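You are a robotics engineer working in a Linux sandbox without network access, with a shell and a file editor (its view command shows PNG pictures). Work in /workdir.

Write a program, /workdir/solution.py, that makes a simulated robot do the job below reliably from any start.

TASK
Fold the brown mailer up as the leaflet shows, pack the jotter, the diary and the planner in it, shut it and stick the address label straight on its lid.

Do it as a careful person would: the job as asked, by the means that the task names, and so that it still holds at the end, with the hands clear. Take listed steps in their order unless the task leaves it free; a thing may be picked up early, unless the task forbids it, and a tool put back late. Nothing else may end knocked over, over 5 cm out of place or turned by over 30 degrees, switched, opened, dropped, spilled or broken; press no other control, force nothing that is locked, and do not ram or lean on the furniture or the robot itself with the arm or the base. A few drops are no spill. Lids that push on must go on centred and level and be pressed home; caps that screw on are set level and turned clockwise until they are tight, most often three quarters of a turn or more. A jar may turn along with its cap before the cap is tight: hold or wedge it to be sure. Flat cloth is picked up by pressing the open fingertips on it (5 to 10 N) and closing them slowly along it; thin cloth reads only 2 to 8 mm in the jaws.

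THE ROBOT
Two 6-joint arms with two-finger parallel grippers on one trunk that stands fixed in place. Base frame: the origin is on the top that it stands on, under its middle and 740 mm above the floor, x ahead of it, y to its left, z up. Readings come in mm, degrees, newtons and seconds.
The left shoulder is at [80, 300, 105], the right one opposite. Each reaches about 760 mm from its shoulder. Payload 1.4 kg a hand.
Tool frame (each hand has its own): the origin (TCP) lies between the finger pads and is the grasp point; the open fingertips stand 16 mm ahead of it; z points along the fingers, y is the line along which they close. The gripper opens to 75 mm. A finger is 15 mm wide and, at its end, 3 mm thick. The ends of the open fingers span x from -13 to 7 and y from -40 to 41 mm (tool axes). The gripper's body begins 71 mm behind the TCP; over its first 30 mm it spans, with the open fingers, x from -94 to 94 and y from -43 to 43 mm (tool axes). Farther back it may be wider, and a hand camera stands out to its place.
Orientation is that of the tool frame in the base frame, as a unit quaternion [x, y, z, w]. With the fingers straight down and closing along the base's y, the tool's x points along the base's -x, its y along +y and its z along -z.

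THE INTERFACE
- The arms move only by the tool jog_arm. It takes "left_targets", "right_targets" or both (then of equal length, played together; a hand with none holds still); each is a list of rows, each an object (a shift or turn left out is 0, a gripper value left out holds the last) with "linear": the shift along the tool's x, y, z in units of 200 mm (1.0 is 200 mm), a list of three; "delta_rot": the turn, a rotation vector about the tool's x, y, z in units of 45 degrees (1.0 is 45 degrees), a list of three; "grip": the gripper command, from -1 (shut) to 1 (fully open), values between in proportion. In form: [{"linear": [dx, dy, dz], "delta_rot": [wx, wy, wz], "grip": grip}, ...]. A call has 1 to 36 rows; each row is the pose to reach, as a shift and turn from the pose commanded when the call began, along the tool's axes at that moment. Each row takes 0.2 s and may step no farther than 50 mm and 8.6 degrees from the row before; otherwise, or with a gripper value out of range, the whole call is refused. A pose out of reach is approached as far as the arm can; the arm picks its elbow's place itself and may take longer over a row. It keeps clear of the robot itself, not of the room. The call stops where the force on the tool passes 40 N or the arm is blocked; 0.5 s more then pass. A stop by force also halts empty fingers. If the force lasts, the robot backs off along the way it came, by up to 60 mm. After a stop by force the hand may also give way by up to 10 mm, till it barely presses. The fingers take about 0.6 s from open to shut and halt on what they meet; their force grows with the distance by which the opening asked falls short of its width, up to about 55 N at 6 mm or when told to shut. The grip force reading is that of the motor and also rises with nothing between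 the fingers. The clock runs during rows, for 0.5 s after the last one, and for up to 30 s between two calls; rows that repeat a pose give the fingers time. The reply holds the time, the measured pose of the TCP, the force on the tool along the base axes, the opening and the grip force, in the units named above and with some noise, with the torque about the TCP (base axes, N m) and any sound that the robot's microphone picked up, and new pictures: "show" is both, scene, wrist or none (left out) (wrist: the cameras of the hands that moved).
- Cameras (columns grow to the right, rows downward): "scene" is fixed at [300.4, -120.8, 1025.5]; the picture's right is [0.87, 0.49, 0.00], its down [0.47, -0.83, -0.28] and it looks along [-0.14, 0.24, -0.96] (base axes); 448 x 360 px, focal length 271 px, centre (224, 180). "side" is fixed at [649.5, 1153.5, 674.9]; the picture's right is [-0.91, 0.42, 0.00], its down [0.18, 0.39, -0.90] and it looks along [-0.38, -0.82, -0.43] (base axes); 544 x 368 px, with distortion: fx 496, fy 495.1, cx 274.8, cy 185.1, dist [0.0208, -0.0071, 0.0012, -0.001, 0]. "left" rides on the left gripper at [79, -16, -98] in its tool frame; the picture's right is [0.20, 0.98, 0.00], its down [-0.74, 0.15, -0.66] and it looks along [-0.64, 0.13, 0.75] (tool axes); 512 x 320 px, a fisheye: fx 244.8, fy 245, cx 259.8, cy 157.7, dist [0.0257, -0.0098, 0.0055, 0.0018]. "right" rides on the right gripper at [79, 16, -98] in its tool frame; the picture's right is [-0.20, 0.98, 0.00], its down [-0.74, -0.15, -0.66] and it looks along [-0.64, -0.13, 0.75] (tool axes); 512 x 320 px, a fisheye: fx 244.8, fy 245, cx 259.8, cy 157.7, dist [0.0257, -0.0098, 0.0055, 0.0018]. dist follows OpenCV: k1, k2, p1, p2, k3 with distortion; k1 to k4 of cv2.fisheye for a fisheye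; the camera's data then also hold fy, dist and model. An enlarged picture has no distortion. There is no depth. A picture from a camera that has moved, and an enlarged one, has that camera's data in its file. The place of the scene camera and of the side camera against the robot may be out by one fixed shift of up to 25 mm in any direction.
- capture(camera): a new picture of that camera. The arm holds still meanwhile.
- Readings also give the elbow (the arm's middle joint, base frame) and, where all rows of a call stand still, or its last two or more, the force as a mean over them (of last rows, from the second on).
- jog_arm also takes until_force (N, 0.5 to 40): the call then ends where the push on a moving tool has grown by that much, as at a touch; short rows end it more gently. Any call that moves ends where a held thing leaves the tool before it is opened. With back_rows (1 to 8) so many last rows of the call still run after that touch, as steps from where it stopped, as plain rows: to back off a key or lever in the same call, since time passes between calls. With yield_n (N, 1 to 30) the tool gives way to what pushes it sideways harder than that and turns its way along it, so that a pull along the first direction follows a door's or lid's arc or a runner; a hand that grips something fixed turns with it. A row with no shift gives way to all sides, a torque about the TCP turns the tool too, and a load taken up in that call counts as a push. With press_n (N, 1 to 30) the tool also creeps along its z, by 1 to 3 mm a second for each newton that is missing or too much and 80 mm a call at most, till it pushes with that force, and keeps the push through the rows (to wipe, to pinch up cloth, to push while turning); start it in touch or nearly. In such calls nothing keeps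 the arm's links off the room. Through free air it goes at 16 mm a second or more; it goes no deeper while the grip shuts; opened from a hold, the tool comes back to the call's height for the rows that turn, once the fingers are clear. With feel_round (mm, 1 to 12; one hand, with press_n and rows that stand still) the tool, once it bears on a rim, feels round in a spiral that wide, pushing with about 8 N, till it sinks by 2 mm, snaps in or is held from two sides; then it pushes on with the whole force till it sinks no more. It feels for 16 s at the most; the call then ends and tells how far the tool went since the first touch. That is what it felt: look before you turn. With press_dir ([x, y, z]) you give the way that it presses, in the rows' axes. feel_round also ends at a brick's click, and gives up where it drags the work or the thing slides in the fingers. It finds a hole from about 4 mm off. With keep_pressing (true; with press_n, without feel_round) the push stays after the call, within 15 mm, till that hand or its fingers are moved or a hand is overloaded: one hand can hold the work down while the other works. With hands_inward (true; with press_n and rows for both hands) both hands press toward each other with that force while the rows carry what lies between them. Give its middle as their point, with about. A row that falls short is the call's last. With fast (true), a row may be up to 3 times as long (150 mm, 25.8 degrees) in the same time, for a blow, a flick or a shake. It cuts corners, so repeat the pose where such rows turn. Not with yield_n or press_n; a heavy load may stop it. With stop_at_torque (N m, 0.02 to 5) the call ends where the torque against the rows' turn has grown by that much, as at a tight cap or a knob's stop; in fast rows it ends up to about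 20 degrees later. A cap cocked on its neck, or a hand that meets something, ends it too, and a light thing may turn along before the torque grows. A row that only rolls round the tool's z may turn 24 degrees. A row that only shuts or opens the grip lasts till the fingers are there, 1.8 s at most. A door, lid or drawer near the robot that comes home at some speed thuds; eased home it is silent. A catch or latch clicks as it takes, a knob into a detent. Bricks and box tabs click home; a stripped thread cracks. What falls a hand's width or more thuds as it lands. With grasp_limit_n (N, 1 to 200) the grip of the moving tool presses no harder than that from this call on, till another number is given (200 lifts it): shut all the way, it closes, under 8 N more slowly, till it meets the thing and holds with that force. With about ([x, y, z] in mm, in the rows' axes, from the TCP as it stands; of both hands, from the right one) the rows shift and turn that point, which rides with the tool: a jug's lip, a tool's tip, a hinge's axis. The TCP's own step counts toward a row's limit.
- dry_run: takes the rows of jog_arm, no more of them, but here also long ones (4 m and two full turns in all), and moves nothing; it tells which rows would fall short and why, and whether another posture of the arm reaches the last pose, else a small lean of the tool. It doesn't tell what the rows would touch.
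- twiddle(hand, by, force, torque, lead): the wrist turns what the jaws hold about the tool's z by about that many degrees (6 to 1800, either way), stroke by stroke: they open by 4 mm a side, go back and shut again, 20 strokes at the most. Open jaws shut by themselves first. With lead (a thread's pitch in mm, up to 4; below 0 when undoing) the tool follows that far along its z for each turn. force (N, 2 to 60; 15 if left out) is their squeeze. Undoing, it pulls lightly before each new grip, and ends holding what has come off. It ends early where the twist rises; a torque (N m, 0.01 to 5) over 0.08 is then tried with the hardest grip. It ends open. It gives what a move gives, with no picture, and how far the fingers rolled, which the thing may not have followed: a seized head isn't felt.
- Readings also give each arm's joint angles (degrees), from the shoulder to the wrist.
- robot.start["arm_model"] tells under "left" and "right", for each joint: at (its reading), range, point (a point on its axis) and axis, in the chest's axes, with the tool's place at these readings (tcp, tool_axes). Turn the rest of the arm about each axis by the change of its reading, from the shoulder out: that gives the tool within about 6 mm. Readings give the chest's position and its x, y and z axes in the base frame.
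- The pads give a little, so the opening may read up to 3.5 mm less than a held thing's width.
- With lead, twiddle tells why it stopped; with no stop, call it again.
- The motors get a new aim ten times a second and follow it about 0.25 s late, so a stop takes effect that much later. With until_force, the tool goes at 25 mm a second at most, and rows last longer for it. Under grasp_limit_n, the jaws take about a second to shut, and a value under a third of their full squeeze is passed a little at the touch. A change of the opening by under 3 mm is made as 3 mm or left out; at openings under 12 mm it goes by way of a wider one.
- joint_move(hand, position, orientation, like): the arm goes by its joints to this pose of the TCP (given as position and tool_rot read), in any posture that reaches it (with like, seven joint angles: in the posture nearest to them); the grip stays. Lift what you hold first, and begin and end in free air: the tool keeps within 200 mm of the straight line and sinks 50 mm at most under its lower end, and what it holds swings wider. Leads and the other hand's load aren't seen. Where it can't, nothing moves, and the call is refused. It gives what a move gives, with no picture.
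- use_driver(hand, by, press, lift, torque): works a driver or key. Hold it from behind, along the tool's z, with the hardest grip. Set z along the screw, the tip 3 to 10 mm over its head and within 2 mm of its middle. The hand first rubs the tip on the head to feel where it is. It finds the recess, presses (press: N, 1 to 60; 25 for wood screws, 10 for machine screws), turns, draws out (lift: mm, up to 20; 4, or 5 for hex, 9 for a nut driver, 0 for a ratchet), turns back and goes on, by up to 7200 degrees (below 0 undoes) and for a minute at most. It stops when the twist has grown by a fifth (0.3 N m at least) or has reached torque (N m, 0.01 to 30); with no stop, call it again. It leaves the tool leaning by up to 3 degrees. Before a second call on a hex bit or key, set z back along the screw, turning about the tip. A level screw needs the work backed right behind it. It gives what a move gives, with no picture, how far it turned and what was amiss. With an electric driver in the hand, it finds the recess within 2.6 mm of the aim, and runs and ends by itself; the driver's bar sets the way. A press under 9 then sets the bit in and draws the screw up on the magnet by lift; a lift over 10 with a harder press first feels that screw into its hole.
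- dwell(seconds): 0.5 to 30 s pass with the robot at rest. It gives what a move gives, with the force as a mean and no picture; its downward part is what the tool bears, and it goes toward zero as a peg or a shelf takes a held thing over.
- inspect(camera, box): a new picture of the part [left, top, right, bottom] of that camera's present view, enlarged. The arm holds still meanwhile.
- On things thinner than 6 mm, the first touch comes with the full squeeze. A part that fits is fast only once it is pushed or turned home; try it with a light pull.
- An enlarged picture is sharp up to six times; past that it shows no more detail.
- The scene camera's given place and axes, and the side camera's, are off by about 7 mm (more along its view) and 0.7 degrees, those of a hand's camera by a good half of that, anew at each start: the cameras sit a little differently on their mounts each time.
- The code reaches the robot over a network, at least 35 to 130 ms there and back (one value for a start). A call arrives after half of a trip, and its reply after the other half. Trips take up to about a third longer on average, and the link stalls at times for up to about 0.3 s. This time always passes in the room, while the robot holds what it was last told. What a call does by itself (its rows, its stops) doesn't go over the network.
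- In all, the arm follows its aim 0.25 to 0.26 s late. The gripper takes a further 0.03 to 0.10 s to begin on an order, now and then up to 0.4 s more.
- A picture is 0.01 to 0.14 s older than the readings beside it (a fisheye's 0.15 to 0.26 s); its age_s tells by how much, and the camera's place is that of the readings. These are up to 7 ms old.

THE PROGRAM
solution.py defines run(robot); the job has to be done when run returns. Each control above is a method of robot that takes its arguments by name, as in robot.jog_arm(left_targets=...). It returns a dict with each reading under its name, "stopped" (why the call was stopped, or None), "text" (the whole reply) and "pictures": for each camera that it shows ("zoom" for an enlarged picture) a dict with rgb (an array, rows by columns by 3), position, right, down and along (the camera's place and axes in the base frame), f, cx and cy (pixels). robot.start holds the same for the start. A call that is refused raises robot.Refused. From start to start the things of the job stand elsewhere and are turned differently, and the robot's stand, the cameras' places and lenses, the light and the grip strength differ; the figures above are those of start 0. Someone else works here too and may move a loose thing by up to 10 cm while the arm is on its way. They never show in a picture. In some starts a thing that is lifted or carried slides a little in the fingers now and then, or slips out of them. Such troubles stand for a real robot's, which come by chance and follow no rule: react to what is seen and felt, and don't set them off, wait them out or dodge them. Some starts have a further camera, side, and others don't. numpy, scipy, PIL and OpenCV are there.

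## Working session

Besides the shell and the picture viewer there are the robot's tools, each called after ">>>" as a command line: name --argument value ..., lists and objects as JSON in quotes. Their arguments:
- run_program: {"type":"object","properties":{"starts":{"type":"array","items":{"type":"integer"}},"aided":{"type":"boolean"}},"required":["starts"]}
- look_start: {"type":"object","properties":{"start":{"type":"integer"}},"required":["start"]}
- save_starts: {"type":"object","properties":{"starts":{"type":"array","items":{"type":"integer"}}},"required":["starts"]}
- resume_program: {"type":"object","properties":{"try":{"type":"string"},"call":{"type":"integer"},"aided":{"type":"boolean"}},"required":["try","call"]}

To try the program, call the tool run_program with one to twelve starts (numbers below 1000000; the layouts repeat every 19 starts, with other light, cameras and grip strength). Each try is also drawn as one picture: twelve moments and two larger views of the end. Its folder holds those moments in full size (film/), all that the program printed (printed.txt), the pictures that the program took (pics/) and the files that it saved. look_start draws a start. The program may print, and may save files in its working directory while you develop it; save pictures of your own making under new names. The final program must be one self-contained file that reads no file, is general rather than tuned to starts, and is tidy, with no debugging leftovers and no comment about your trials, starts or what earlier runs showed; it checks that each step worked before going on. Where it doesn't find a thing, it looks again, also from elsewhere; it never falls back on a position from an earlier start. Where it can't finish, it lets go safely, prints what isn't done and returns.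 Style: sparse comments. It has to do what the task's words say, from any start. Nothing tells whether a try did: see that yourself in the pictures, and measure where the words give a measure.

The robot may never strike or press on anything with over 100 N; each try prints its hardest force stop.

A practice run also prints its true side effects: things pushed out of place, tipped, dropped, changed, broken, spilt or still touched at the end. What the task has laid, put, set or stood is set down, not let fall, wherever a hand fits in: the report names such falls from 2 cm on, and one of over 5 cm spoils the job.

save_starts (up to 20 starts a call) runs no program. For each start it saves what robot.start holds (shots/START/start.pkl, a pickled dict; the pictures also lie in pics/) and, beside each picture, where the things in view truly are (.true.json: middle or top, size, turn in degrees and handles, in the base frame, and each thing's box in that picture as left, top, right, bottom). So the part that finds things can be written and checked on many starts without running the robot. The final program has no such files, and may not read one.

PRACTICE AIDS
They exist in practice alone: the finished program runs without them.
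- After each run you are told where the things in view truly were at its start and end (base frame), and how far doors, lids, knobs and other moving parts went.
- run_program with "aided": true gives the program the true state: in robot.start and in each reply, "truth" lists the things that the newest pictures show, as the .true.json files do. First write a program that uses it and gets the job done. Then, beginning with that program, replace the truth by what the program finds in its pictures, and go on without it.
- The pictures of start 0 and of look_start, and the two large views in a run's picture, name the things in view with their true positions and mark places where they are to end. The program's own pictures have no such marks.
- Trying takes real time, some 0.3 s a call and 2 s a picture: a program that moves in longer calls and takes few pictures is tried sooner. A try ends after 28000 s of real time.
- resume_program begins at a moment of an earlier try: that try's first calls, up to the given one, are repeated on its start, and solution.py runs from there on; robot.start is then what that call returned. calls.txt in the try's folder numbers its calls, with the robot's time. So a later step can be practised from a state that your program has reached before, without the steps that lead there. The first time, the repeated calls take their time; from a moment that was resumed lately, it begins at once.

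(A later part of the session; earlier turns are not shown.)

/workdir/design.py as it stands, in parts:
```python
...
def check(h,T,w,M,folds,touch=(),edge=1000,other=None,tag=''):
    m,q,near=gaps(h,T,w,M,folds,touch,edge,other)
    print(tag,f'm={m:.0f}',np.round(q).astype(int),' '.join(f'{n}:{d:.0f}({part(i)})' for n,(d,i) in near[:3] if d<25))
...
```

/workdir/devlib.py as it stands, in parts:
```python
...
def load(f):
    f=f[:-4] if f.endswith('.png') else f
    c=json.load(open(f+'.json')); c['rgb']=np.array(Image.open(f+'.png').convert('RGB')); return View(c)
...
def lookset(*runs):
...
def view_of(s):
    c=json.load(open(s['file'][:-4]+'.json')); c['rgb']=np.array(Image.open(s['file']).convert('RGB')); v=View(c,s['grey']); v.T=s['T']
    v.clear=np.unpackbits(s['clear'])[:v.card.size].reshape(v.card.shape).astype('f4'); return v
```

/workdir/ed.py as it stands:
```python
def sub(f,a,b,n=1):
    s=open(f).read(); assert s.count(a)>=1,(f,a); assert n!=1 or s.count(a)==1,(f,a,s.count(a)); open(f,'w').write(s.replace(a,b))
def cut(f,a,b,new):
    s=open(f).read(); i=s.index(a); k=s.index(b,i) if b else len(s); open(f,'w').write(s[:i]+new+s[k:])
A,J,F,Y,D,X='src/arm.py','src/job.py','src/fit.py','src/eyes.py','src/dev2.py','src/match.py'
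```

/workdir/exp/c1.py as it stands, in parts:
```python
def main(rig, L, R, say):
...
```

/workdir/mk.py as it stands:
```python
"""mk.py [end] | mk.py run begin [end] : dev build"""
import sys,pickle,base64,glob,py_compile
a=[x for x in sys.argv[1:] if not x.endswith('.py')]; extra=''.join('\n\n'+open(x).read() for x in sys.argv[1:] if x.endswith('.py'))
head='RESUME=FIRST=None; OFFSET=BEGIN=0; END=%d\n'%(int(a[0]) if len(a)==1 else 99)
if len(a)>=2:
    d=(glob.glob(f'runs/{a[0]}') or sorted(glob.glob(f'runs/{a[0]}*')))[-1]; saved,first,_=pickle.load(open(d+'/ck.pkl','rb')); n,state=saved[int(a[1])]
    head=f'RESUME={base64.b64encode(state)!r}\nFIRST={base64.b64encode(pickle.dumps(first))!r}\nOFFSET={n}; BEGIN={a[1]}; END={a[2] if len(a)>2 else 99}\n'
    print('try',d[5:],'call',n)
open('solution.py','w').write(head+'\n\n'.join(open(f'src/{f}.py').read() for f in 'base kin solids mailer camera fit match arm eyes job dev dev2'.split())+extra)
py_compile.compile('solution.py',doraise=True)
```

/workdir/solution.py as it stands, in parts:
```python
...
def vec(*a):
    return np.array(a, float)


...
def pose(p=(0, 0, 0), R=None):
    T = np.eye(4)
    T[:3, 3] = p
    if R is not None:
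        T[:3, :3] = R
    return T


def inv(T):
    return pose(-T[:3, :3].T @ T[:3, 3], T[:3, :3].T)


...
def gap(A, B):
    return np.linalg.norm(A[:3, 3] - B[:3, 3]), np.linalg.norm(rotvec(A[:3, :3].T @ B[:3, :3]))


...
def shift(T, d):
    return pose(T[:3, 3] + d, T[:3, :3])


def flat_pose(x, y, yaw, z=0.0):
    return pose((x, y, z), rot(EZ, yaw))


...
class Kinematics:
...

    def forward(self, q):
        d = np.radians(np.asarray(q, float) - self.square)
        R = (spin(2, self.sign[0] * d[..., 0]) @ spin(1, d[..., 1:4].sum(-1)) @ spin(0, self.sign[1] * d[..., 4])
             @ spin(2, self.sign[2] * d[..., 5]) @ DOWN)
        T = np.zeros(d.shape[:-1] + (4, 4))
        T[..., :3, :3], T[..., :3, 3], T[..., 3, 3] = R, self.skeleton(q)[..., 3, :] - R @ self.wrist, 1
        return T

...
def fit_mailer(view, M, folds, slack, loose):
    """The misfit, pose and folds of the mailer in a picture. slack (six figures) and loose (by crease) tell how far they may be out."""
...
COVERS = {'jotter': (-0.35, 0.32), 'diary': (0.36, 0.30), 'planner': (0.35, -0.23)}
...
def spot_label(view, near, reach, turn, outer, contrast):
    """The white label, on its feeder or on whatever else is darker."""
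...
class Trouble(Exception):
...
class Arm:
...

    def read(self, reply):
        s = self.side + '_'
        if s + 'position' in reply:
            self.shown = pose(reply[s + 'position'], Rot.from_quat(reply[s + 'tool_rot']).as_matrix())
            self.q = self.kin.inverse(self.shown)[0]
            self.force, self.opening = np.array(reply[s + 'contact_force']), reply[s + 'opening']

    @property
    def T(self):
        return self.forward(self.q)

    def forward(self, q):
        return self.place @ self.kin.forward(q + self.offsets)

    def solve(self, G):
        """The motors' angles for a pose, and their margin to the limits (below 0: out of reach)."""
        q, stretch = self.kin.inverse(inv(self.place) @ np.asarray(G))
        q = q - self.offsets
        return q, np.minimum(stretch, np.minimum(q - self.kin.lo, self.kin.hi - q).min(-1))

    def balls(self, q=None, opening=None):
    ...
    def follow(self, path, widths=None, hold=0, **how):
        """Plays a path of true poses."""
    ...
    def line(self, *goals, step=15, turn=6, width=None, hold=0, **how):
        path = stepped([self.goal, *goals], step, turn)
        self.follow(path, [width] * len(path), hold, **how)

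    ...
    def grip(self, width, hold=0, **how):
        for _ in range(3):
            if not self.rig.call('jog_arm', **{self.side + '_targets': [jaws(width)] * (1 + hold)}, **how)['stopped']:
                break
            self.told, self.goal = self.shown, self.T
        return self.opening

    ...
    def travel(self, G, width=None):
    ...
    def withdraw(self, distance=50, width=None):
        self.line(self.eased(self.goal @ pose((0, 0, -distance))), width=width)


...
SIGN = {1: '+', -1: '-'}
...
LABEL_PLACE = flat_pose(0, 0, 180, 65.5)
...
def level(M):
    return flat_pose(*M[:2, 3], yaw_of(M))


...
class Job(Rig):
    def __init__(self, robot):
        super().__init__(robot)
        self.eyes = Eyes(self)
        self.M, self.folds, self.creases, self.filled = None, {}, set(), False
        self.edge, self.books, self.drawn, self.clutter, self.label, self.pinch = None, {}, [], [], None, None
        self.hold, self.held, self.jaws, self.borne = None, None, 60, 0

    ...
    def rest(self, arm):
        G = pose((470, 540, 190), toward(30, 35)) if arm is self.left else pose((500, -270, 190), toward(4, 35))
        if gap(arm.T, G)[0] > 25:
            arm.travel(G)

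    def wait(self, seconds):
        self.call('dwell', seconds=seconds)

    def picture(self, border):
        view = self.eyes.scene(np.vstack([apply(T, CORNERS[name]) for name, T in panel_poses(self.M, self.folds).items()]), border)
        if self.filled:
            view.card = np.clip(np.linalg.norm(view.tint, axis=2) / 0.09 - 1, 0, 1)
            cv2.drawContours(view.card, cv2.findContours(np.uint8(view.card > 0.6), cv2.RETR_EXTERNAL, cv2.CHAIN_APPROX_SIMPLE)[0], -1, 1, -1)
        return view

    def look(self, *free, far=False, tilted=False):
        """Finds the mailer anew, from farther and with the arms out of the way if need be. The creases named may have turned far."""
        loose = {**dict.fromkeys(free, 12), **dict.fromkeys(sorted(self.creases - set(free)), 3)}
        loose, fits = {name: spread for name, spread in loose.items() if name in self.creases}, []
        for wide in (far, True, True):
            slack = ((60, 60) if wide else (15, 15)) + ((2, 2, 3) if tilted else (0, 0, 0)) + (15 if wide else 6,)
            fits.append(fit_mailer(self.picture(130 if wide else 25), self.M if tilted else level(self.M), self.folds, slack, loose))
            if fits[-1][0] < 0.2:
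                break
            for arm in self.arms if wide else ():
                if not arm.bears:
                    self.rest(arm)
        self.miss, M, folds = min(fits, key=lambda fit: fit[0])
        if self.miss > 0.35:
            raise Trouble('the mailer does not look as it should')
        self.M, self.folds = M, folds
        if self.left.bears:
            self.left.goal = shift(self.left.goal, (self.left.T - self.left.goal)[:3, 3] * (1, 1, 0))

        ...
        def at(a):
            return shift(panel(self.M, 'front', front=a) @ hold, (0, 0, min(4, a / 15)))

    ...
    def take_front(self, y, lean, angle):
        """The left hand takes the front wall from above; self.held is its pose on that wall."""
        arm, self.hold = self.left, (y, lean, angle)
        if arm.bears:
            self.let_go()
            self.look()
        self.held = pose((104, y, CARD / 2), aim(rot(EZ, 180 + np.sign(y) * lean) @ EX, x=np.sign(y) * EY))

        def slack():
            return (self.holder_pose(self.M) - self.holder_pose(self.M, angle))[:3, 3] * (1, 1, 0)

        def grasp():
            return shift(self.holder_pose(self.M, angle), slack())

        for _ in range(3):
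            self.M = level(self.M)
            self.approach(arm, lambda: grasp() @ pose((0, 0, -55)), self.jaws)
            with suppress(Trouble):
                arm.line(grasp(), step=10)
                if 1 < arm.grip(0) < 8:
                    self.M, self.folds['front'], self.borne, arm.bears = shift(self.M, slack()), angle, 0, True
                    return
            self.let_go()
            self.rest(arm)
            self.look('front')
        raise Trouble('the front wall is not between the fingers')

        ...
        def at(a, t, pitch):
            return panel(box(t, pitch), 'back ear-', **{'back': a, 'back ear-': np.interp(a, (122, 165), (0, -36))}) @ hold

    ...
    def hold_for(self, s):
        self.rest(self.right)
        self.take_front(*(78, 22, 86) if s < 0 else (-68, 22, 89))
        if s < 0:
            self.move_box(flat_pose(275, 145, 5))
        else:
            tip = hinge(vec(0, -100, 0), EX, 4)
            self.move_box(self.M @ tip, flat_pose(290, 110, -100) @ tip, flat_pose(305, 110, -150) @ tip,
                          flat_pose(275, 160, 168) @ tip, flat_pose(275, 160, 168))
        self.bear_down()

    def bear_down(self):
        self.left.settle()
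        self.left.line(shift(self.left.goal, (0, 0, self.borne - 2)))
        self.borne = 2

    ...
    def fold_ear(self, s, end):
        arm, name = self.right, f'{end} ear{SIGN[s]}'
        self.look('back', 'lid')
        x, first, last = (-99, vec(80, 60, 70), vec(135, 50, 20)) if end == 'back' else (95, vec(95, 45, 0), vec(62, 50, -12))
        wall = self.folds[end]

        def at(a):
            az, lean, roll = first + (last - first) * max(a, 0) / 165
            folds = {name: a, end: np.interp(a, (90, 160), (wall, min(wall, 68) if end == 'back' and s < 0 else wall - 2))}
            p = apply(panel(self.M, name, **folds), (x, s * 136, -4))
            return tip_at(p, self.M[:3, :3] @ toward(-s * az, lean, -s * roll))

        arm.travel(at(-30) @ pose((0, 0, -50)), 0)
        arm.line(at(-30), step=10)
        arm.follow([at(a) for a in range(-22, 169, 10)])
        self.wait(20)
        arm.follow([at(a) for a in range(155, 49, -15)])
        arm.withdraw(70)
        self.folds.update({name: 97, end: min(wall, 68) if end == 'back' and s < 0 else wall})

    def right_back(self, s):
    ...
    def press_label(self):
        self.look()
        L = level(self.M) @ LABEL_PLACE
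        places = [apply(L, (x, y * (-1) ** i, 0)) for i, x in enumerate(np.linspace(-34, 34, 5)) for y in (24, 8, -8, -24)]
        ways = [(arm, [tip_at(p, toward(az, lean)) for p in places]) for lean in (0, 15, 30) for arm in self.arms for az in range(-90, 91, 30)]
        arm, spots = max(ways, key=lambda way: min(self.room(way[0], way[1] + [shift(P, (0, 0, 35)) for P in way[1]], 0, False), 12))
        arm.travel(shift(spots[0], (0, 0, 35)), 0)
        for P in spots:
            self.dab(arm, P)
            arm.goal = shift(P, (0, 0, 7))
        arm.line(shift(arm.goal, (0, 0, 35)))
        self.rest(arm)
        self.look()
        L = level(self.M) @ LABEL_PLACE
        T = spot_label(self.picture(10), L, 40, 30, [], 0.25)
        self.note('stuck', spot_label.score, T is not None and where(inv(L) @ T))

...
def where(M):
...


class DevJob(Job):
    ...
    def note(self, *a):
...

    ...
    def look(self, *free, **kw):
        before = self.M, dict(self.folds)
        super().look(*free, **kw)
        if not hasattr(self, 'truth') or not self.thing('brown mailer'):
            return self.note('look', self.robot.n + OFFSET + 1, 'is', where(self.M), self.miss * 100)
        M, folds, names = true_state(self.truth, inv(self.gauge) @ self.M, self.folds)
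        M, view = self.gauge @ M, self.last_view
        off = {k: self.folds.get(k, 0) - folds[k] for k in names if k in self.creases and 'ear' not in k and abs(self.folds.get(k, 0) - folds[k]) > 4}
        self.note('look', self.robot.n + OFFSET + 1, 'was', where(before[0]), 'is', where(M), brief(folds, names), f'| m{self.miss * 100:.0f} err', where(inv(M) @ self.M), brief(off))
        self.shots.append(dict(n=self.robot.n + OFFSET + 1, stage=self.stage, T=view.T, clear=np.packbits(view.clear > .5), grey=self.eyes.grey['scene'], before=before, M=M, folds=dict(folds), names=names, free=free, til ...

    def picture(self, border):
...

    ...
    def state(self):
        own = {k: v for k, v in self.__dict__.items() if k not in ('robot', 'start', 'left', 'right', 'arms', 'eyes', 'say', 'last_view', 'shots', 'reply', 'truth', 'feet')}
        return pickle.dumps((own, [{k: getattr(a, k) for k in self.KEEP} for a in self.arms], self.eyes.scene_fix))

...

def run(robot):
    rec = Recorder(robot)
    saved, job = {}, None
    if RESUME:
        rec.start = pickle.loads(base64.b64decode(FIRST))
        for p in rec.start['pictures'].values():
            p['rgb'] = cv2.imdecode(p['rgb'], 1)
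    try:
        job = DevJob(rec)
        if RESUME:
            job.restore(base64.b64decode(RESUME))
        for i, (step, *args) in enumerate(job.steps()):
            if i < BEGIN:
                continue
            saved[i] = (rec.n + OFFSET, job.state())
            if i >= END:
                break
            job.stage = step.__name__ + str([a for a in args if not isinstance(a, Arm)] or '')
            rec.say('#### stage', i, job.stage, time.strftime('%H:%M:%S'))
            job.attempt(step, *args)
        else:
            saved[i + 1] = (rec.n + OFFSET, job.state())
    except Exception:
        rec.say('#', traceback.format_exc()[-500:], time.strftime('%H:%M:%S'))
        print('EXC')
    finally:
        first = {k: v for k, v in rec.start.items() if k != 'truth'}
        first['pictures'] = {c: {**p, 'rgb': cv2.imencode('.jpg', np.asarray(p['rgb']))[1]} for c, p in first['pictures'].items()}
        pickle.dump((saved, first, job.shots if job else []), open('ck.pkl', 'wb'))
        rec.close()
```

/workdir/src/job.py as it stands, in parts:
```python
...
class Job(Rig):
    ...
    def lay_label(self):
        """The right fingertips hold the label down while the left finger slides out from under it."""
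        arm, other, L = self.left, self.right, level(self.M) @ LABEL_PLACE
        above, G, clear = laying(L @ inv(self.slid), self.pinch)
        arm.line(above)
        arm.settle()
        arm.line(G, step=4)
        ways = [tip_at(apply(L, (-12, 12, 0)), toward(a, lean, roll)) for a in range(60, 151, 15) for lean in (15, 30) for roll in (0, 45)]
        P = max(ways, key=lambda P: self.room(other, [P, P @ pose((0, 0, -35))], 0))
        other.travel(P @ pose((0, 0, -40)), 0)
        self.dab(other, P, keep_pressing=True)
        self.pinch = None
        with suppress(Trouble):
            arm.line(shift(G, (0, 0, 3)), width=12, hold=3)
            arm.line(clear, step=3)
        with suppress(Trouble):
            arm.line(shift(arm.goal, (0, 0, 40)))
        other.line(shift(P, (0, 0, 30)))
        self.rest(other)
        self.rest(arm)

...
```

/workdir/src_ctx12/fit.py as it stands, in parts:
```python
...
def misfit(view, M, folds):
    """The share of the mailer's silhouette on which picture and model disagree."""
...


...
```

```bash
cd /workdir && cat src/fit.py src/mailer.py src/camera.py
```

```text
def silhouette(view, C, M, folds, shrink):
    """The mailer as the camera at C would see it, in a picture made so many times smaller."""
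    h, w = view.card.shape
    image = np.zeros((h, w), np.uint8)
    for name, T in panel_poses(M, folds).items():
        uv = np.clip(view.project(apply(T, CORNERS[name]), C), -2e3, 2e3)
        cv2.fillPoly(image, [np.round(uv * 16).astype(np.int32)], 255, cv2.LINE_AA, 4)
    return reduced(image, shrink).astype(np.float32) / 255


def reduced(image, shrink):
    return cv2.resize(image, None, fx=1 / shrink, fy=1 / shrink, interpolation=cv2.INTER_AREA)


def align(view, state, n, blurs=(20, 10, 4)):
    """Lays the silhouette on the brown in the picture. state(u) gives camera, mailer and folds for n unit errors."""
    u = np.zeros(n)
    for blur in blurs:
        shrink = max(2, blur // 2)
        card, clear = reduced(view.card, shrink), reduced(view.clear, shrink)

        def errors(u):
            image = (silhouette(view, *state(u), shrink) - card) * clear
            return np.r_[cv2.GaussianBlur(image, (0, 0), blur / shrink).ravel() * shrink / 8, 0.5 * u]

        u = descend(errors, u, 8, 0.05 + blur / 100)
    return u


def descend(errors, u, rounds, step):
    e = errors(u)
    for _ in range(rounds):
        J = np.column_stack([(errors(u + d) - e) / step for d in step * np.eye(len(u))])
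        move = -np.linalg.solve(J.T @ J, J.T @ e)
        trials = [(errors(u + k * move), k) for k in (0.5, 1, 2)]
        better, k = min(trials, key=lambda t: t[0] @ t[0])
        if better @ better >= e @ e:
            break
        u, e = u + k * move, better
        if np.abs(k * move).max() < 0.02:
            break
    return u


def misfit(view, M, folds):
    """The share of the mailer's silhouette on which picture and model disagree."""
    model, clear = silhouette(view, view.T, M, folds, 2), reduced(view.clear, 2)
    near = cv2.dilate(model, np.ones((21, 21)))
    return ((np.abs(model - reduced(view.card, 2)) * near * clear).sum() + 300) / ((model * clear).sum() + 300)


def first_card(poses, eye, P):
    """How far beyond each point the ray from the eye first meets card: below 0 in front of it, inf for none."""
    rays = P - eye
    length = np.linalg.norm(rays, axis=1)
    nearest = np.full(len(P), np.inf)
    for name, T in poses.items():
        e, d = apply(inv(T), eye), rays @ T[:3, :3]
        t = (CARD / 2 - e[2]) / np.where(np.abs(d[:, 2]) < 1e-6, 1e-6, d[:, 2])
        hit = inside(PANELS[name][3], e + t[:, None] * d) & (t > 0)
        nearest = np.where(hit, np.minimum(nearest, (t - 1) * length), nearest)
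    return nearest


class Edges:
    """The mailer's outline against what is not card, as expected in a view and as found there."""

    def __init__(self, view, C, M, folds, reach):
        self.view, eye, poses = view, C[:3, 3], panel_poses(M, folds)
        local, owner, P, N, along = [], [], [], [], []
        for i, (name, T) in enumerate(poses.items()):
            points, normals, _ = RIMS[name]
            e = apply(inv(T), eye)
            points = points + np.outer((((e - points) * normals).sum(1) > 0) != (e[2] > CARD / 2), CARD * EZ)
            local.append(points)
            owner += [i] * len(points)
            P.append(apply(T, points))
            N.append(normals @ T[:3, :3].T)
            along.append(np.cross(normals, EZ) @ T[:3, :3].T)
        local, owner, P, N, along = np.vstack(local), np.array(owner), np.vstack(P), np.vstack(N), np.vstack(along)
        out = np.cross(along, P - eye)
        out *= (np.sign((out * N).sum(1)) / np.linalg.norm(out, axis=1))[:, None]
        keep = np.isinf(first_card(poses, eye, P + 2.5 * out)) & np.isinf(first_card(poses, eye, P + 6 * out))
        keep &= np.isfinite(first_card(poses, eye, P - 5 * out))
        uv = view.project(P, C)
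        n = view.project(P + along, C) - uv
        n = n[:, ::-1] * (1, -1) / (np.linalg.norm(n, axis=1)[:, None] + 1e-9)
        scale = ((view.project(P + out, C) - uv) * n).sum(1)
        n *= np.sign(scale)[:, None]
        keep &= view.sample(view.clear, uv[:, None] + np.array([-4, 0, 4])[:, None] * n[:, None]).min(1) > 0.9
        self.expected, t = int(keep.sum()), np.arange(-reach - 2, reach + 2.1, 0.5)
        line = uv[:, None] + t[:, None] * n[:, None]
        brown = np.clip(view.sample(view.brown, line), -0.2, 1.3)
        drop, t = (brown[:, :-8] - brown[:, 8:]) * (view.sample(view.clear, line[:, 4:-4]) > 0.9), t[4:-4]
        at = (drop * (1 - 0.3 * (t / reach) ** 2)).argmax(1)
        peak = drop[np.arange(len(at)), at]
        weight = np.maximum(drop - 0.6 * peak[:, None], 0) * (np.abs(t - t[at, None]) < 3) + 1e-9
        keep &= peak > 0.35
        self.found = (uv + ((weight * t).sum(1) / weight.sum(1))[:, None] * n)[keep]
        self.local, self.owner, self.normals, self.scale = local[keep], owner[keep], n[keep], np.abs(scale[keep])

    def errors(self, C, poses):
        """In pixels."""
        T = np.array(list(poses.values()))[self.owner]
        P = np.einsum('nij,nj->ni', T[:, :3, :3], self.local) + T[:, :3, 3]
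        return ((self.view.project(P, C) - self.found) * self.normals).sum(1)


def tamed(e, scale):
    return np.sign(e) * scale * np.sqrt(np.log1p((e / scale) ** 2))


def refine(view, state, u, reaches=(8, 4, 3)):
    for reach in reaches:
        edges = Edges(view, *state(u), reach)

        def errors(u):
            C, M, folds = state(u)
            return np.r_[tamed(edges.errors(C, panel_poses(M, folds)), reach / 4) / 2, u]

        u = descend(errors, u, 5, 0.002)
    C, M, folds = state(u)
    edges.good = int((np.abs(edges.errors(C, panel_poses(M, folds))) < 1.3).sum())
    return u, edges


def nudged(T, u):
    return pose(T[:3, 3] + u[:3], from_rotvec(u[3:]) @ T[:3, :3])


def fit_mailer(view, M, folds, slack, loose):
    """The misfit, pose and folds of the mailer in a picture. slack (six figures) and loose (by crease) tell how far they may be out."""
    spread, start = np.r_[slack, list(loose.values())], np.array([folds.get(name, 0.0) for name in loose])
    axes = np.eye(len(spread))

    def state(u):
        d = u * spread
        return view.T, M @ pose(d[:3], from_rotvec(d[3:6])), {**folds, **dict(zip(loose, start + d[6:]))}

    def aligned(u, which, blurs):
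        return u + align(view, lambda v: state(u + v @ axes[which]), len(axes[which]), blurs) @ axes[which]

    if slack[0] > 20:
        guesses = [aligned(turn * axes[5], [0, 1, 5], (40, 20, 8)) for turn in (0, -1.5, 1.5)]
        guesses = [min(guesses, key=lambda u: misfit(view, *state(u)[1:]))]
    else:
        guesses = [0 * spread, aligned(0 * spread, [0, 1, 5], (8, 4))]
    guesses += [aligned(guesses[-1] + turn * axes[6:7].sum(0), spread > 4, (8, 4)) for turn in (0, -1.5, 1.5)[:3 if spread[6:].max(initial=0) > 4 else 1]]
    fits = [state(refine(view, state, u)[0])[1:] for u in guesses]
    return min(((misfit(view, *fit), *fit) for fit in fits), key=lambda fit: fit[0])
CARD = 3.0
BROWN = vec(0.16, 0.22)


def mirrored(half):
    return half + [(x, -y) for x, y in half[::-1]]


def mailer_panels():
    """Each panel: its parent, its crease (a point, and the axis that folds it in) and its outline on the flat blank."""
    notch = [(124 - 11 * math.cos(a), 11 * math.sin(a)) for a in np.radians([15, 45, 70, 90])]
    round_end = [(-275 - 22 * math.sin(a), 60.3 + 22 * math.cos(a)) for a in np.radians([90, 68, 45, 22, 0])]
    wing = [(-126.5, 87.5), (-128, 96), (-132, 105), (-139, 114.5), (-149, 124), (-162, 134.5), (-176, 143),
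            (-212, 143), (-232, 87.5)]
    ear = [(62, 95), (122, 95), (119.5, 125), (105.5, 149.5), (65.5, 149.5), (62, 146)]
    inner = [(56.2, 169.8), (53.3, 233), (42, 233), (41, 235.7), (22, 235.7), (21, 233)]
    inner += [(-x, y) for x, y in inner[::-1]]
    panels = {
        'base': (None, None, None, mirrored([(-59, 98), (59, 98)])),
        'front': ('base', (59, 0), -EY, mirrored(notch + [(124, 95), (59, 95)])),
        'back': ('base', (-59, 0), EY, mirrored([(-124, 95), (-59, 95)])),
        'lid': ('back', (-124, 0), EY, mirrored([(-239, 87.5), (-124, 87.5)])),
        'tuck': ('lid', (-239, 0), EY, mirrored(round_end + [(-239, 82.3)])),
    }
    for s, tag in ((1, '+'), (-1, '-')):
        for name, parent, y, outline in (
                ('front ear', 'front', 95, ear),
                ('back ear', 'back', 95, [(-x, y) for x, y in ear]),
                ('wing', 'lid', 87.5, wing),
                ('outer', 'base', 98, [(-60.5, 98), (60.5, 98), (60.5, 163.3), (-60.5, 163.3)]),
                ('top', 'outer' + tag, 163.3, [(-56.5, 163.3), (56.5, 163.3), (56.5, 169.8), (-56.5, 169.8)]),
                ('inner', 'top' + tag, 169.8, inner)):
            panels[name + tag] = (parent, (0, s * y), s * EX, [(u, s * v) for u, v in outline])
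    return panels


PANELS = mailer_panels()


def panel_poses(M, folds):
    """Where each panel's flat coordinates lie, for the mailer's pose M and the creases' angles."""
    out = {}
    for name, (parent, point, axis, _) in PANELS.items():
        out[name] = M if parent is None else out[parent] @ hinge(vec(*point, CARD / 2), axis, folds.get(name, 0.0))
    return out


def inside(outline, P):
    """Which of the points lie within the outline."""
    hit = np.zeros(P.shape[:-1], bool)
    for (x0, y0), (x1, y1) in zip(outline, outline[1:] + outline[:1]):
        if y0 != y1:
            hit ^= ((y0 > P[..., 1]) != (y1 > P[..., 1])) & (P[..., 0] < x0 + (P[..., 1] - y0) * (x1 - x0) / (y1 - y0))
    return hit


def rim(name, spacing):
    """Points along a panel's outline, with outward normals."""
    outline = np.array(PANELS[name][3], float)
    after = np.roll(outline, -1, 0)
    turn = np.sign(np.sum(outline[:, 0] * after[:, 1] - outline[:, 1] * after[:, 0]))
    points, normals = [], []
    for a, b in zip(outline, after):
        length = np.linalg.norm(b - a)
        n = max(1, round(length / spacing))
        for t in (np.arange(n) + 0.5) / n:
            points.append([*(a + t * (b - a)), 0])
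            normals.append(turn * vec(b[1] - a[1], a[0] - b[0], 0) / length)
    return np.array(points), np.array(normals)


def cut_edges(name):
    """The part of a panel's rim that is cut, not creased."""
    points, normals = rim(name, 5)
    cut = np.ones(len(points), bool)
    for other, (parent, _, axis, outline) in PANELS.items():
        if name == parent or other == PANELS[name][0]:
            cut &= ~inside(outline, points + normals)
    return points, normals, cut


RIMS = {name: cut_edges(name) for name in PANELS}
CORNERS = {name: np.array([(*p, CARD / 2) for p in stepped_outline]) for name, stepped_outline in
           ((name, [a + t * (b - a) for a, b in zip(np.array(p[3], float), np.roll(p[3], -1, 0))
                    for t in np.arange(0, 1, 1 / math.ceil(np.linalg.norm(b - a) / 30))]) for name, p in PANELS.items())}


def crease_frame(M, folds, name):
    """On the crease: x leads from the parent out into the unfolded panel, y is the way it folds, z runs along."""
    parent, point, axis, _ = PANELS[name]
    return panel_poses(M, folds)[parent] @ pose((*point, CARD / 2), np.column_stack([np.cross(EZ, axis), EZ, axis]))
def log_colour(rgb):
    """Red over green, green over blue, and brightness, all as logarithms."""
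    f = np.log(cv2.GaussianBlur(np.asarray(rgb, np.float32), (0, 0), 0.8) + 8)
    return np.dstack([f[..., 0] - f[..., 1], f[..., 1] - f[..., 2], f[..., 1]])


def colour_cast(rgb):
    tints = log_colour(rgb)[..., :2].reshape(-1, 2)
    grey = np.zeros(2)
    for reach in (0.16, 0.1, 0.06):
        grey = np.median(tints[np.linalg.norm(tints - grey, axis=1) < reach], 0)
    return grey


class View:
    """A picture with its camera. T takes camera axes (right, down, along) to the base frame."""

    def __init__(self, pic, grey=(0, 0)):
        self.rgb = np.asarray(pic['rgb'])
        axes = np.column_stack([pic['right'], pic['down'], pic['along']])
        self.T = self.given = pose(pic['position'], Rot.from_matrix(axes).as_matrix())
        self.f = vec(pic['f'], pic.get('fy', pic['f']))
        self.c = vec(pic['cx'], pic['cy']) - 0.5
        self.model, self.dist = pic.get('model'), pic.get('dist')
        colour = log_colour(self.rgb)
        self.tint, self.light = colour[..., :2] - np.float32(grey), np.ascontiguousarray(colour[..., 2])
        self.brown = self.tint @ np.float32(BROWN / (BROWN @ BROWN))
        astray = np.abs(self.tint @ np.float32(unit(BROWN[::-1] * (1, -1))))
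        self.card = np.clip(np.minimum((self.brown - 0.35) / 0.35, (0.11 - astray) / 0.04), 0, 1)
        self.clear = (self.rgb.max(2) > 14).astype(np.float32)

    def project(self, P, T=None):
        p = apply(inv(self.T if T is None else T), P)
        x, y, z = p[..., 0], p[..., 1], p[..., 2]
        if self.model == 'fisheye':
            r = np.hypot(x, y) + 1e-9
            a = np.minimum(np.arctan2(r, z), 1.6)
            k = a * (1 + sum(d * a ** (2 * i + 2) for i, d in enumerate(self.dist))) / r
            u, v = k * x, k * y
        else:
            u, v = x / np.maximum(z, 1), y / np.maximum(z, 1)
        return np.stack([u, v], -1) * self.f + self.c

    def sample(self, image, uv):
        uv = np.clip(uv, -1e4, 1e4).astype(np.float32)
        flat = uv.reshape(-1, uv.shape[-2], 2)
        return cv2.remap(image, flat[..., 0], flat[..., 1], cv2.INTER_LINEAR).reshape(uv.shape[:-1] + image.shape[2:])

    def hide(self, balls):
        """Marks what lies behind the balls as not seen."""
        turn = np.linspace(0, 2 * math.pi, 12, endpoint=False)[:, None]
        for *centre, r in balls:
            ray = centre - self.T[:3, 3]
            if ray @ self.T[:3, 2] > r:
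                a = unit(np.cross(ray, self.T[:3, 0]))
                ring = centre + r * (np.cos(turn) * a + np.sin(turn) * np.cross(unit(ray), a))
                cv2.fillConvexPoly(self.clear, np.clip(self.project(ring), -5e3, 5e3).round().astype(np.int32), 0)
```

```bash
cd /workdir && for d in runs/080*; do echo -n "${d#runs/} "; awk '/#### stage/{s=$4;k=0} s=="7"||s=="8"||s=="13"||s=="14"{ if($2=="r"){a[s]=a[s] "|" $8 $9 $10} } END{for(i in a){n=split(a[i],b,"|"); printf "%s: %s %s  ", i,b[n-3],b[n-2]}; print ""}' $d/log.txt; done
```

```text
080_start19 7: [1,1,0] [1,2,1]  8: [0,-1,0] [-3,-3,-4]  13: [2,0,1] [-1,0,0]  14: [-2,-2,-1] [3,-2,-2]  
080_start20 7: [-1,0,-1] [2,0,0]  8: [-1,0,0] [-3,-1,-2]  13: [1,0,0] [0,0,0]  14: [0,-3,-2] [2,-3,-2]  
080_start22 7: [0,-1,1] [3,-2,1]  8: [0,0,2] [-4,-5,-1]  13: [2,-1,-1] [-1,0,-3]  14: [0,-1,-1] [3,-1,-2]  
080_start23 7: [-2,1,1] [1,3,2]  8: [1,-1,1] [-2,-3,-2]  13: [1,1,0] [-1,2,0]  14: [0,0,0] [2,-1,-1]  
080_start25 7: [1,0,0] [3,2,0]  8: [0,-1,2] [-3,-5,-2]  13: [-2,-1,0] [-5,0,-1]  14: [0,-2,-1] [7,-2,3]  
080_start26 7: [-1,-1,1] [0,0,1]  8: [-1,-1,0] [-3,-4,-4]  13: [-1,1,1] [-2,1,-1]  14: [0,-2,0] [2,-2,-1]  
080_start27 7: [-1,0,1] [0,1,1]  8: [-1,1,2] [-4,-2,-2]  13: [0,0,1] [-1,1,0]  14: [-1,-2,-2] [1,-2,-2]  
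080_start29 7: [-11,-1,3] [-26,-45,6]  8: [0,0,1] [-2,-4,-4]  
080_start30 7: [0,0,0] [3,1,0]  8: [1,0,0] [-3,-2,-5]  13: [0,1,1] [-3,2,0]  14: [0,-1,0] [2,-2,-3]  
080_start31 7: [1,0,1] [3,0,1]  8: [0,0,3] [-3,-1,-1]  13: [2,-1,0] [-2,0,-1]  14: [-1,-2,-2] [2,-1,-2]  
080_start33 7: [1,0,-1] [4,1,-2]  8: [0,1,2] [-2,-2,-1]  13: [0,-2,0] [-4,-1,-1]  14: [-1,-2,-1] [1,-3,-1]  
080_start37 7: [0,1,1] [3,2,0]  8: [0,1,3] [-2,-2,0]  13: [1,-1,0] [-3,0,-2]  14: [-1,-2,-1] [1,-2,-2]  
```

```bash
cd /workdir && cat > t_x.py <<'E'
from devlib import *
S=lookset('080_start2')
for s in S:
    st=s['stage']
    if not st.startswith(('fold_ear','raise_flap')): continue
    v=view_of(s); M,f=s['got']
    tag='-' if '-1' in st else '+'
    o=[]
    for e in ('back ear','front ear'):
        n=e+tag
        a,b=misfit(v,M,{**f,n:-8}),misfit(v,M,{**f,n:92})
        o.append('%s true %4.0f  out %.3f in %.3f d=%+.3f'%(n,s['folds'].get(n,0),a,b,a-b))
    print(s['run'][4:],st[:24].ljust(24),*o)
E
python3 t_x.py | head -50
```

```text
start20 fold_ear[-1, 'back']     back ear- true   -7  out 0.050 in 0.068 d=-0.018 front ear- true  -13  out 0.052 in 0.054 d=-0.002
start20 fold_ear[-1, 'front']    back ear- true   98  out 0.055 in 0.034 d=+0.021 front ear- true  -13  out 0.036 in 0.037 d=-0.002
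start20 raise_flap[-1]           back ear- true   98  out 0.055 in 0.042 d=+0.013 front ear- true   97  out 0.047 in 0.043 d=+0.004
start20 fold_ear[1, 'back']      back ear+ true  -10  out 0.053 in 0.056 d=-0.004 front ear+ true  -14  out 0.055 in 0.069 d=-0.014
start20 fold_ear[1, 'front']     back ear+ true   97  out 0.059 in 0.058 d=+0.001 front ear+ true  -13  out 0.061 in 0.077 d=-0.015
start20 raise_flap[1]            back ear+ true   97  out 0.069 in 0.064 d=+0.005 front ear+ true   97  out 0.076 in 0.064 d=+0.012
start22 fold_ear[-1, 'back']     back ear- true   -2  out 0.054 in 0.066 d=-0.012 front ear- true  -12  out 0.057 in 0.057 d=+0.000
start22 fold_ear[-1, 'front']    back ear- true   96  out 0.062 in 0.045 d=+0.017 front ear- true  -12  out 0.043 in 0.043 d=+0.000
start22 raise_flap[-1]           back ear- true   98  out 0.058 in 0.042 d=+0.016 front ear- true   97  out 0.043 in 0.042 d=+0.001
start22 fold_ear[1, 'back']      back ear+ true    1  out 0.072 in 0.072 d=-0.000 front ear+ true  -13  out 0.077 in 0.082 d=-0.004
start22 fold_ear[1, 'front']     back ear+ true   97  out 0.075 in 0.074 d=+0.001 front ear+ true  -13  out 0.079 in 0.085 d=-0.006
start22 raise_flap[1]            back ear+ true   97  out 0.085 in 0.082 d=+0.003 front ear+ true   97  out 0.091 in 0.082 d=+0.009
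start23 fold_ear[-1, 'back']     back ear- true   -6  out 0.049 in 0.063 d=-0.014 front ear- true  -12  out 0.049 in 0.052 d=-0.002
start23 fold_ear[-1, 'front']    back ear- true   98  out 0.061 in 0.042 d=+0.019 front ear- true  -12  out 0.042 in 0.043 d=-0.002
start23 raise_flap[-1]           back ear- true   99  out 0.056 in 0.039 d=+0.017 front ear- true   97  out 0.041 in 0.038 d=+0.003
start23 fold_ear[1, 'back']      back ear+ true   -0  out 0.086 in 0.089 d=-0.003 front ear+ true  -16  out 0.099 in 0.102 d=-0.003
start23 fold_ear[1, 'front']     back ear+ true   97  out 0.087 in 0.084 d=+0.003 front ear+ true  -16  out 0.093 in 0.097 d=-0.004
start23 raise_flap[1]            back ear+ true   97  out 0.087 in 0.083 d=+0.004 front ear+ true   97  out 0.093 in 0.083 d=+0.010
start25 fold_ear[-1, 'back']     back ear- true   -2  out 0.052 in 0.064 d=-0.013 front ear- true  -11  out 0.053 in 0.054 d=-0.001
start25 fold_ear[-1, 'front']    back ear- true   96  out 0.062 in 0.042 d=+0.020 front ear- true  -11  out 0.041 in 0.041 d=-0.000
start25 raise_flap[-1]           back ear- true   98  out 0.057 in 0.039 d=+0.019 front ear- true   97  out 0.041 in 0.039 d=+0.002
start25 fold_ear[1, 'back']      back ear+ true    2  out 0.070 in 0.073 d=-0.003 front ear+ true  -11  out 0.077 in 0.085 d=-0.008
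start25 fold_ear[1, 'front']     back ear+ true   97  out 0.073 in 0.070 d=+0.003 front ear+ true  -12  out 0.074 in 0.083 d=-0.008
start25 raise_flap[1]            back ear+ true   97  out 0.054 in 0.051 d=+0.003 front ear+ true   97  out 0.062 in 0.051 d=+0.011
start26 fold_ear[-1, 'back']     back ear- true   -4  out 0.059 in 0.070 d=-0.011 front ear- true  -14  out 0.063 in 0.064 d=-0.002
start26 fold_ear[-1, 'front']    back ear- true   98  out 0.073 in 0.054 d=+0.019 front ear- true  -14  out 0.057 in 0.059 d=-0.002
start26 raise_flap[-1]           back ear- true   97  out 0.063 in 0.045 d=+0.018 front ear- true   97  out 0.049 in 0.045 d=+0.004
start26 fold_ear[1, 'back']      back ear+ true  -11  out 0.051 in 0.051 d=+0.000 front ear+ true  -15  out 0.057 in 0.065 d=-0.008
start26 fold_ear[1, 'front']     back ear+ true   97  out 0.056 in 0.054 d=+0.002 front ear+ true  -15  out 0.062 in 0.071 d=-0.009
start26 raise_flap[1]            back ear+ true   97  out 0.054 in 0.053 d=+0.001 front ear+ true   97  out 0.063 in 0.053 d=+0.010
start27 fold_ear[-1, 'back']     back ear- true   -6  out 0.044 in 0.060 d=-0.015 front ear- true  -12  out 0.045 in 0.046 d=-0.001
start27 fold_ear[-1, 'front']    back ear- true   97  out 0.054 in 0.033 d=+0.021 front ear- true  -12  out 0.034 in 0.035 d=-0.001
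start27 raise_flap[-1]           back ear- true   98  out 0.049 in 0.031 d=+0.018 front ear- true   97  out 0.033 in 0.031 d=+0.002
start27 fold_ear[1, 'back']      back ear+ true   -1  out 0.073 in 0.076 d=-0.003 front ear+ true  -16  out 0.087 in 0.091 d=-0.003
start27 fold_ear[1, 'front']     back ear+ true   97  out 0.064 in 0.061 d=+0.003 front ear+ true  -16  out 0.069 in 0.074 d=-0.005
start27 raise_flap[1]            back ear+ true   97  out 0.074 in 0.071 d=+0.003 front ear+ true   97  out 0.081 in 0.071 d=+0.011
start29 fold_ear[-1, 'back']     back ear- true    2  out 0.056 in 0.055 d=+0.001 front ear- true  -10  out 0.054 in 0.055 d=-0.001
start29 fold_ear[-1, 'front']    back ear- true   15  out 0.067 in 0.067 d=+0.000 front ear- true  -12  out 0.065 in 0.068 d=-0.003
start29 raise_flap[-1]           back ear- true   60  out 0.188 in 0.186 d=+0.002 front ear- true   97  out 0.186 in 0.186 d=-0.001
```

```bash
cd /workdir && cat > e1.py <<'E'
from ed import *
sub(J,'''            fits.append(fit_mailer(self.picture(130 if wide else 25), self.M if tilted else level(self.M), self.folds, slack, loose))
''','''            view = self.picture(130 if wide else 25)
            fits.append((*fit_mailer(view, self.M if tilted else level(self.M), self.folds, slack, loose), view))
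''')
sub(J,'''        self.miss, M, folds = min(fits, key=lambda fit: fit[0])
        if self.miss > 0.35:''','''        miss, M, folds, self.view = min(fits, key=lambda fit: fit[0])
        if miss > 0.35:''')
sub(J,'''        self.M, self.folds, self.creases, self.filled = None, {}, set(), False
''','''        self.M, self.folds, self.creases, self.filled, self.view = None, {}, set(), False, None
''')
sub(J,'''flat_pose(275, 160, 168) @ tip, flat_pose(275, 160, 168))
        self.bear_down()
''','''flat_pose(275, 160, 168) @ tip, flat_pose(275, 160, 168))
        self.bear_down()
        self.look()
''')
sub(J,'''        arm, name = self.right, f'{end} ear{SIGN[s]}'
        self.look()
''','''        arm, name = self.right, f'{end} ear{SIGN[s]}'
''')
sub(J,'''        arm.travel(at(-30) @ pose((0, 0, -50)), 0)
        arm.line(at(-30), step=10)
        arm.follow([at(a) for a in range(-22, 169, 10)])
        self.wait(20)
        arm.follow([at(a) for a in range(155, 49, -15)])
        arm.withdraw(70)
        self.folds.update({name: 97, end: min(wall, 68) if end == 'back' and s < 0 else wall})
''','''        if not self.left.bears:
            self.hold_for(s)
        arm.travel(at(-30) @ pose((0, 0, -50)), 0)
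        arm.line(at(-30), step=10)
        if arm.lag > 9:
            raise Trouble('the finger does not get behind an ear')
        arm.follow([at(a) for a in range(-22, 169, 10)])
        followed = arm.lag < 18
        self.wait(20 if followed else 0.5)
        arm.follow([at(a) for a in range(155, 49, -15)])
        arm.withdraw(70)
        if followed:
            self.folds.update({name: 97, end: min(wall, 68) if end == 'back' and s < 0 else wall})
            self.look()
        folded, straight = (misfit(self.view, self.M, {**self.folds, name: a}) for a in (92, -8))
        self.note('ear', 1000 * (straight - folded))
        if not followed or straight < folded - 0.005:
            self.folds[name] = -8
            raise Trouble('an ear does not fold in')
''')
sub(A,'''    def forward(self, q):
        return self.place''','''    @property
    def lag(self):
        return gap(self.T, self.goal)[0]

    def forward(self, q):
        return self.place''')
sub(J,'''        arm, other, L = self.left, self.right, level(self.M) @ LABEL_PLACE
        above''','''        arm, other, L = self.left, self.right, level(self.M) @ LABEL_PLACE
        if self.pinch is None:
            return
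        above''')
cut(J,'''        self.look()
        L = level(self.M) @ LABEL_PLACE
        T = spot_label(self.picture(10)''',None,'''
    def check_label(self):
        for arm in self.arms:
            self.rest(arm)
        self.look()
        L = level(self.M) @ LABEL_PLACE
        T = spot_label(self.view, L, 40, 30, [], 0.25)
        self.note('stuck', spot_label.score, T is not None and where(inv(L) @ T))
        if T is None or np.any(gap(L, T) > vec(25, 8)):
            raise Trouble('the label does not lie straight on the lid')

    def free(self, arm):
        arm.bears, arm.load = False, arm.load[:0]
        with suppress(Trouble):
            arm.grip(min(75, arm.opening + 20))
            arm.withdraw(40)
        with suppress(Trouble):
            self.rest(arm)

    def attempt(self, step, *args):
        """After a trouble the hands are freed, except one that still holds the mailer or the label, and the step begins anew."""
        for tries_left in (2, 1, 0):
            try:
                return step(*args)
            except Trouble as trouble:
                self.note('TROUBLE', str(trouble)[:200])
                if not tries_left:
                    raise
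            self.free(self.right)
            if not (self.pinch or self.left.bears and self.left.opening > 1):
                self.free(self.left)
            if self.edge:
                with suppress(Trouble):
                    self.look(far=True)

    def plan(self):
        """The parts of the job, each with its steps."""
        def side(s):
            return [(self.hold_for, s), (self.fold_ear, s, 'back'), (self.fold_ear, s, 'front'),
                    (self.raise_flap, s), (self.right_back, s), (self.roll_side, s)]

        return {
            'making room for the blank': [(self.survey,), (self.clear_table,)],
            'raising the front and back walls': [(self.raise_front,), (self.set_front,), (self.raise_back,)],
            'folding the side walls': side(-1) + side(1),
            'packing the books': [(self.set_for_packing,)] + [(self.pack, name, layer) for layer, name in enumerate(COVERS)],
            'shutting the lid': [(self.fold_tuck,), (self.fold_wing, 1), (self.fold_wing, -1), (self.set_for_closing,), (self.shut,)],
            'sticking the label on': [(self.turn_box,), (self.fetch_label,), (self.lay_label,), (self.press_label,), (self.check_label,)],
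        }
''')
sub(J,'''        arm.line(shift(arm.goal, (0, 0, 35)))
        self.rest(arm)

    def check_label''','''        arm.line(shift(arm.goal, (0, 0, 35)))

    def check_label''')
sub(D,"for i, (step, *args) in enumerate(job.steps()):","for i, (step, *args) in enumerate(sum(job.plan().values(), [])):")
sub(D,"self.miss * 100)","misfit(self.view, self.M, self.folds) * 100)")
sub(D,"{self.miss * 100:.0f}","{misfit(self.view, self.M, self.folds) * 100:.0f}")
sub(D,"M, view = self.gauge @ M, self.last_view","M, view = self.gauge @ M, self.view")
cut(D,"    def picture(self, border):","    KEEP =","")
sub(D,"'last_view'","'view'")
sub(D,'''        print('EXC')
''','''        print('EXC')
        for arm in job.arms[::-1]:
            job.free(arm)
''')
open('src/main.py','w').write('''def run(robot):
    job = Job(robot)
    todo = job.plan()
    try:
        for part, steps in list(todo.items()):
            for step in steps:
                job.attempt(*step)
            del todo[part]
        print('The mailer is folded, packed, shut and labelled.')
    except Exception as trouble:
        print(f'Stopped: {trouble}. Not done: {", ".join(todo)}.')
        job.free(job.right)
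        job.free(job.left)
''')
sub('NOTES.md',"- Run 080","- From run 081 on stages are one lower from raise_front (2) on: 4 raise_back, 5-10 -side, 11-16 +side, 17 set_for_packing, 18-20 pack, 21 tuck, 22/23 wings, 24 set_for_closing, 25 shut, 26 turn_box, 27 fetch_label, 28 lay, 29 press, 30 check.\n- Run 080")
E
python3 e1.py && python3 mk.py && python3 -m pyflakes solution.py 2>/dev/null | head
```

```text
(no output)
```

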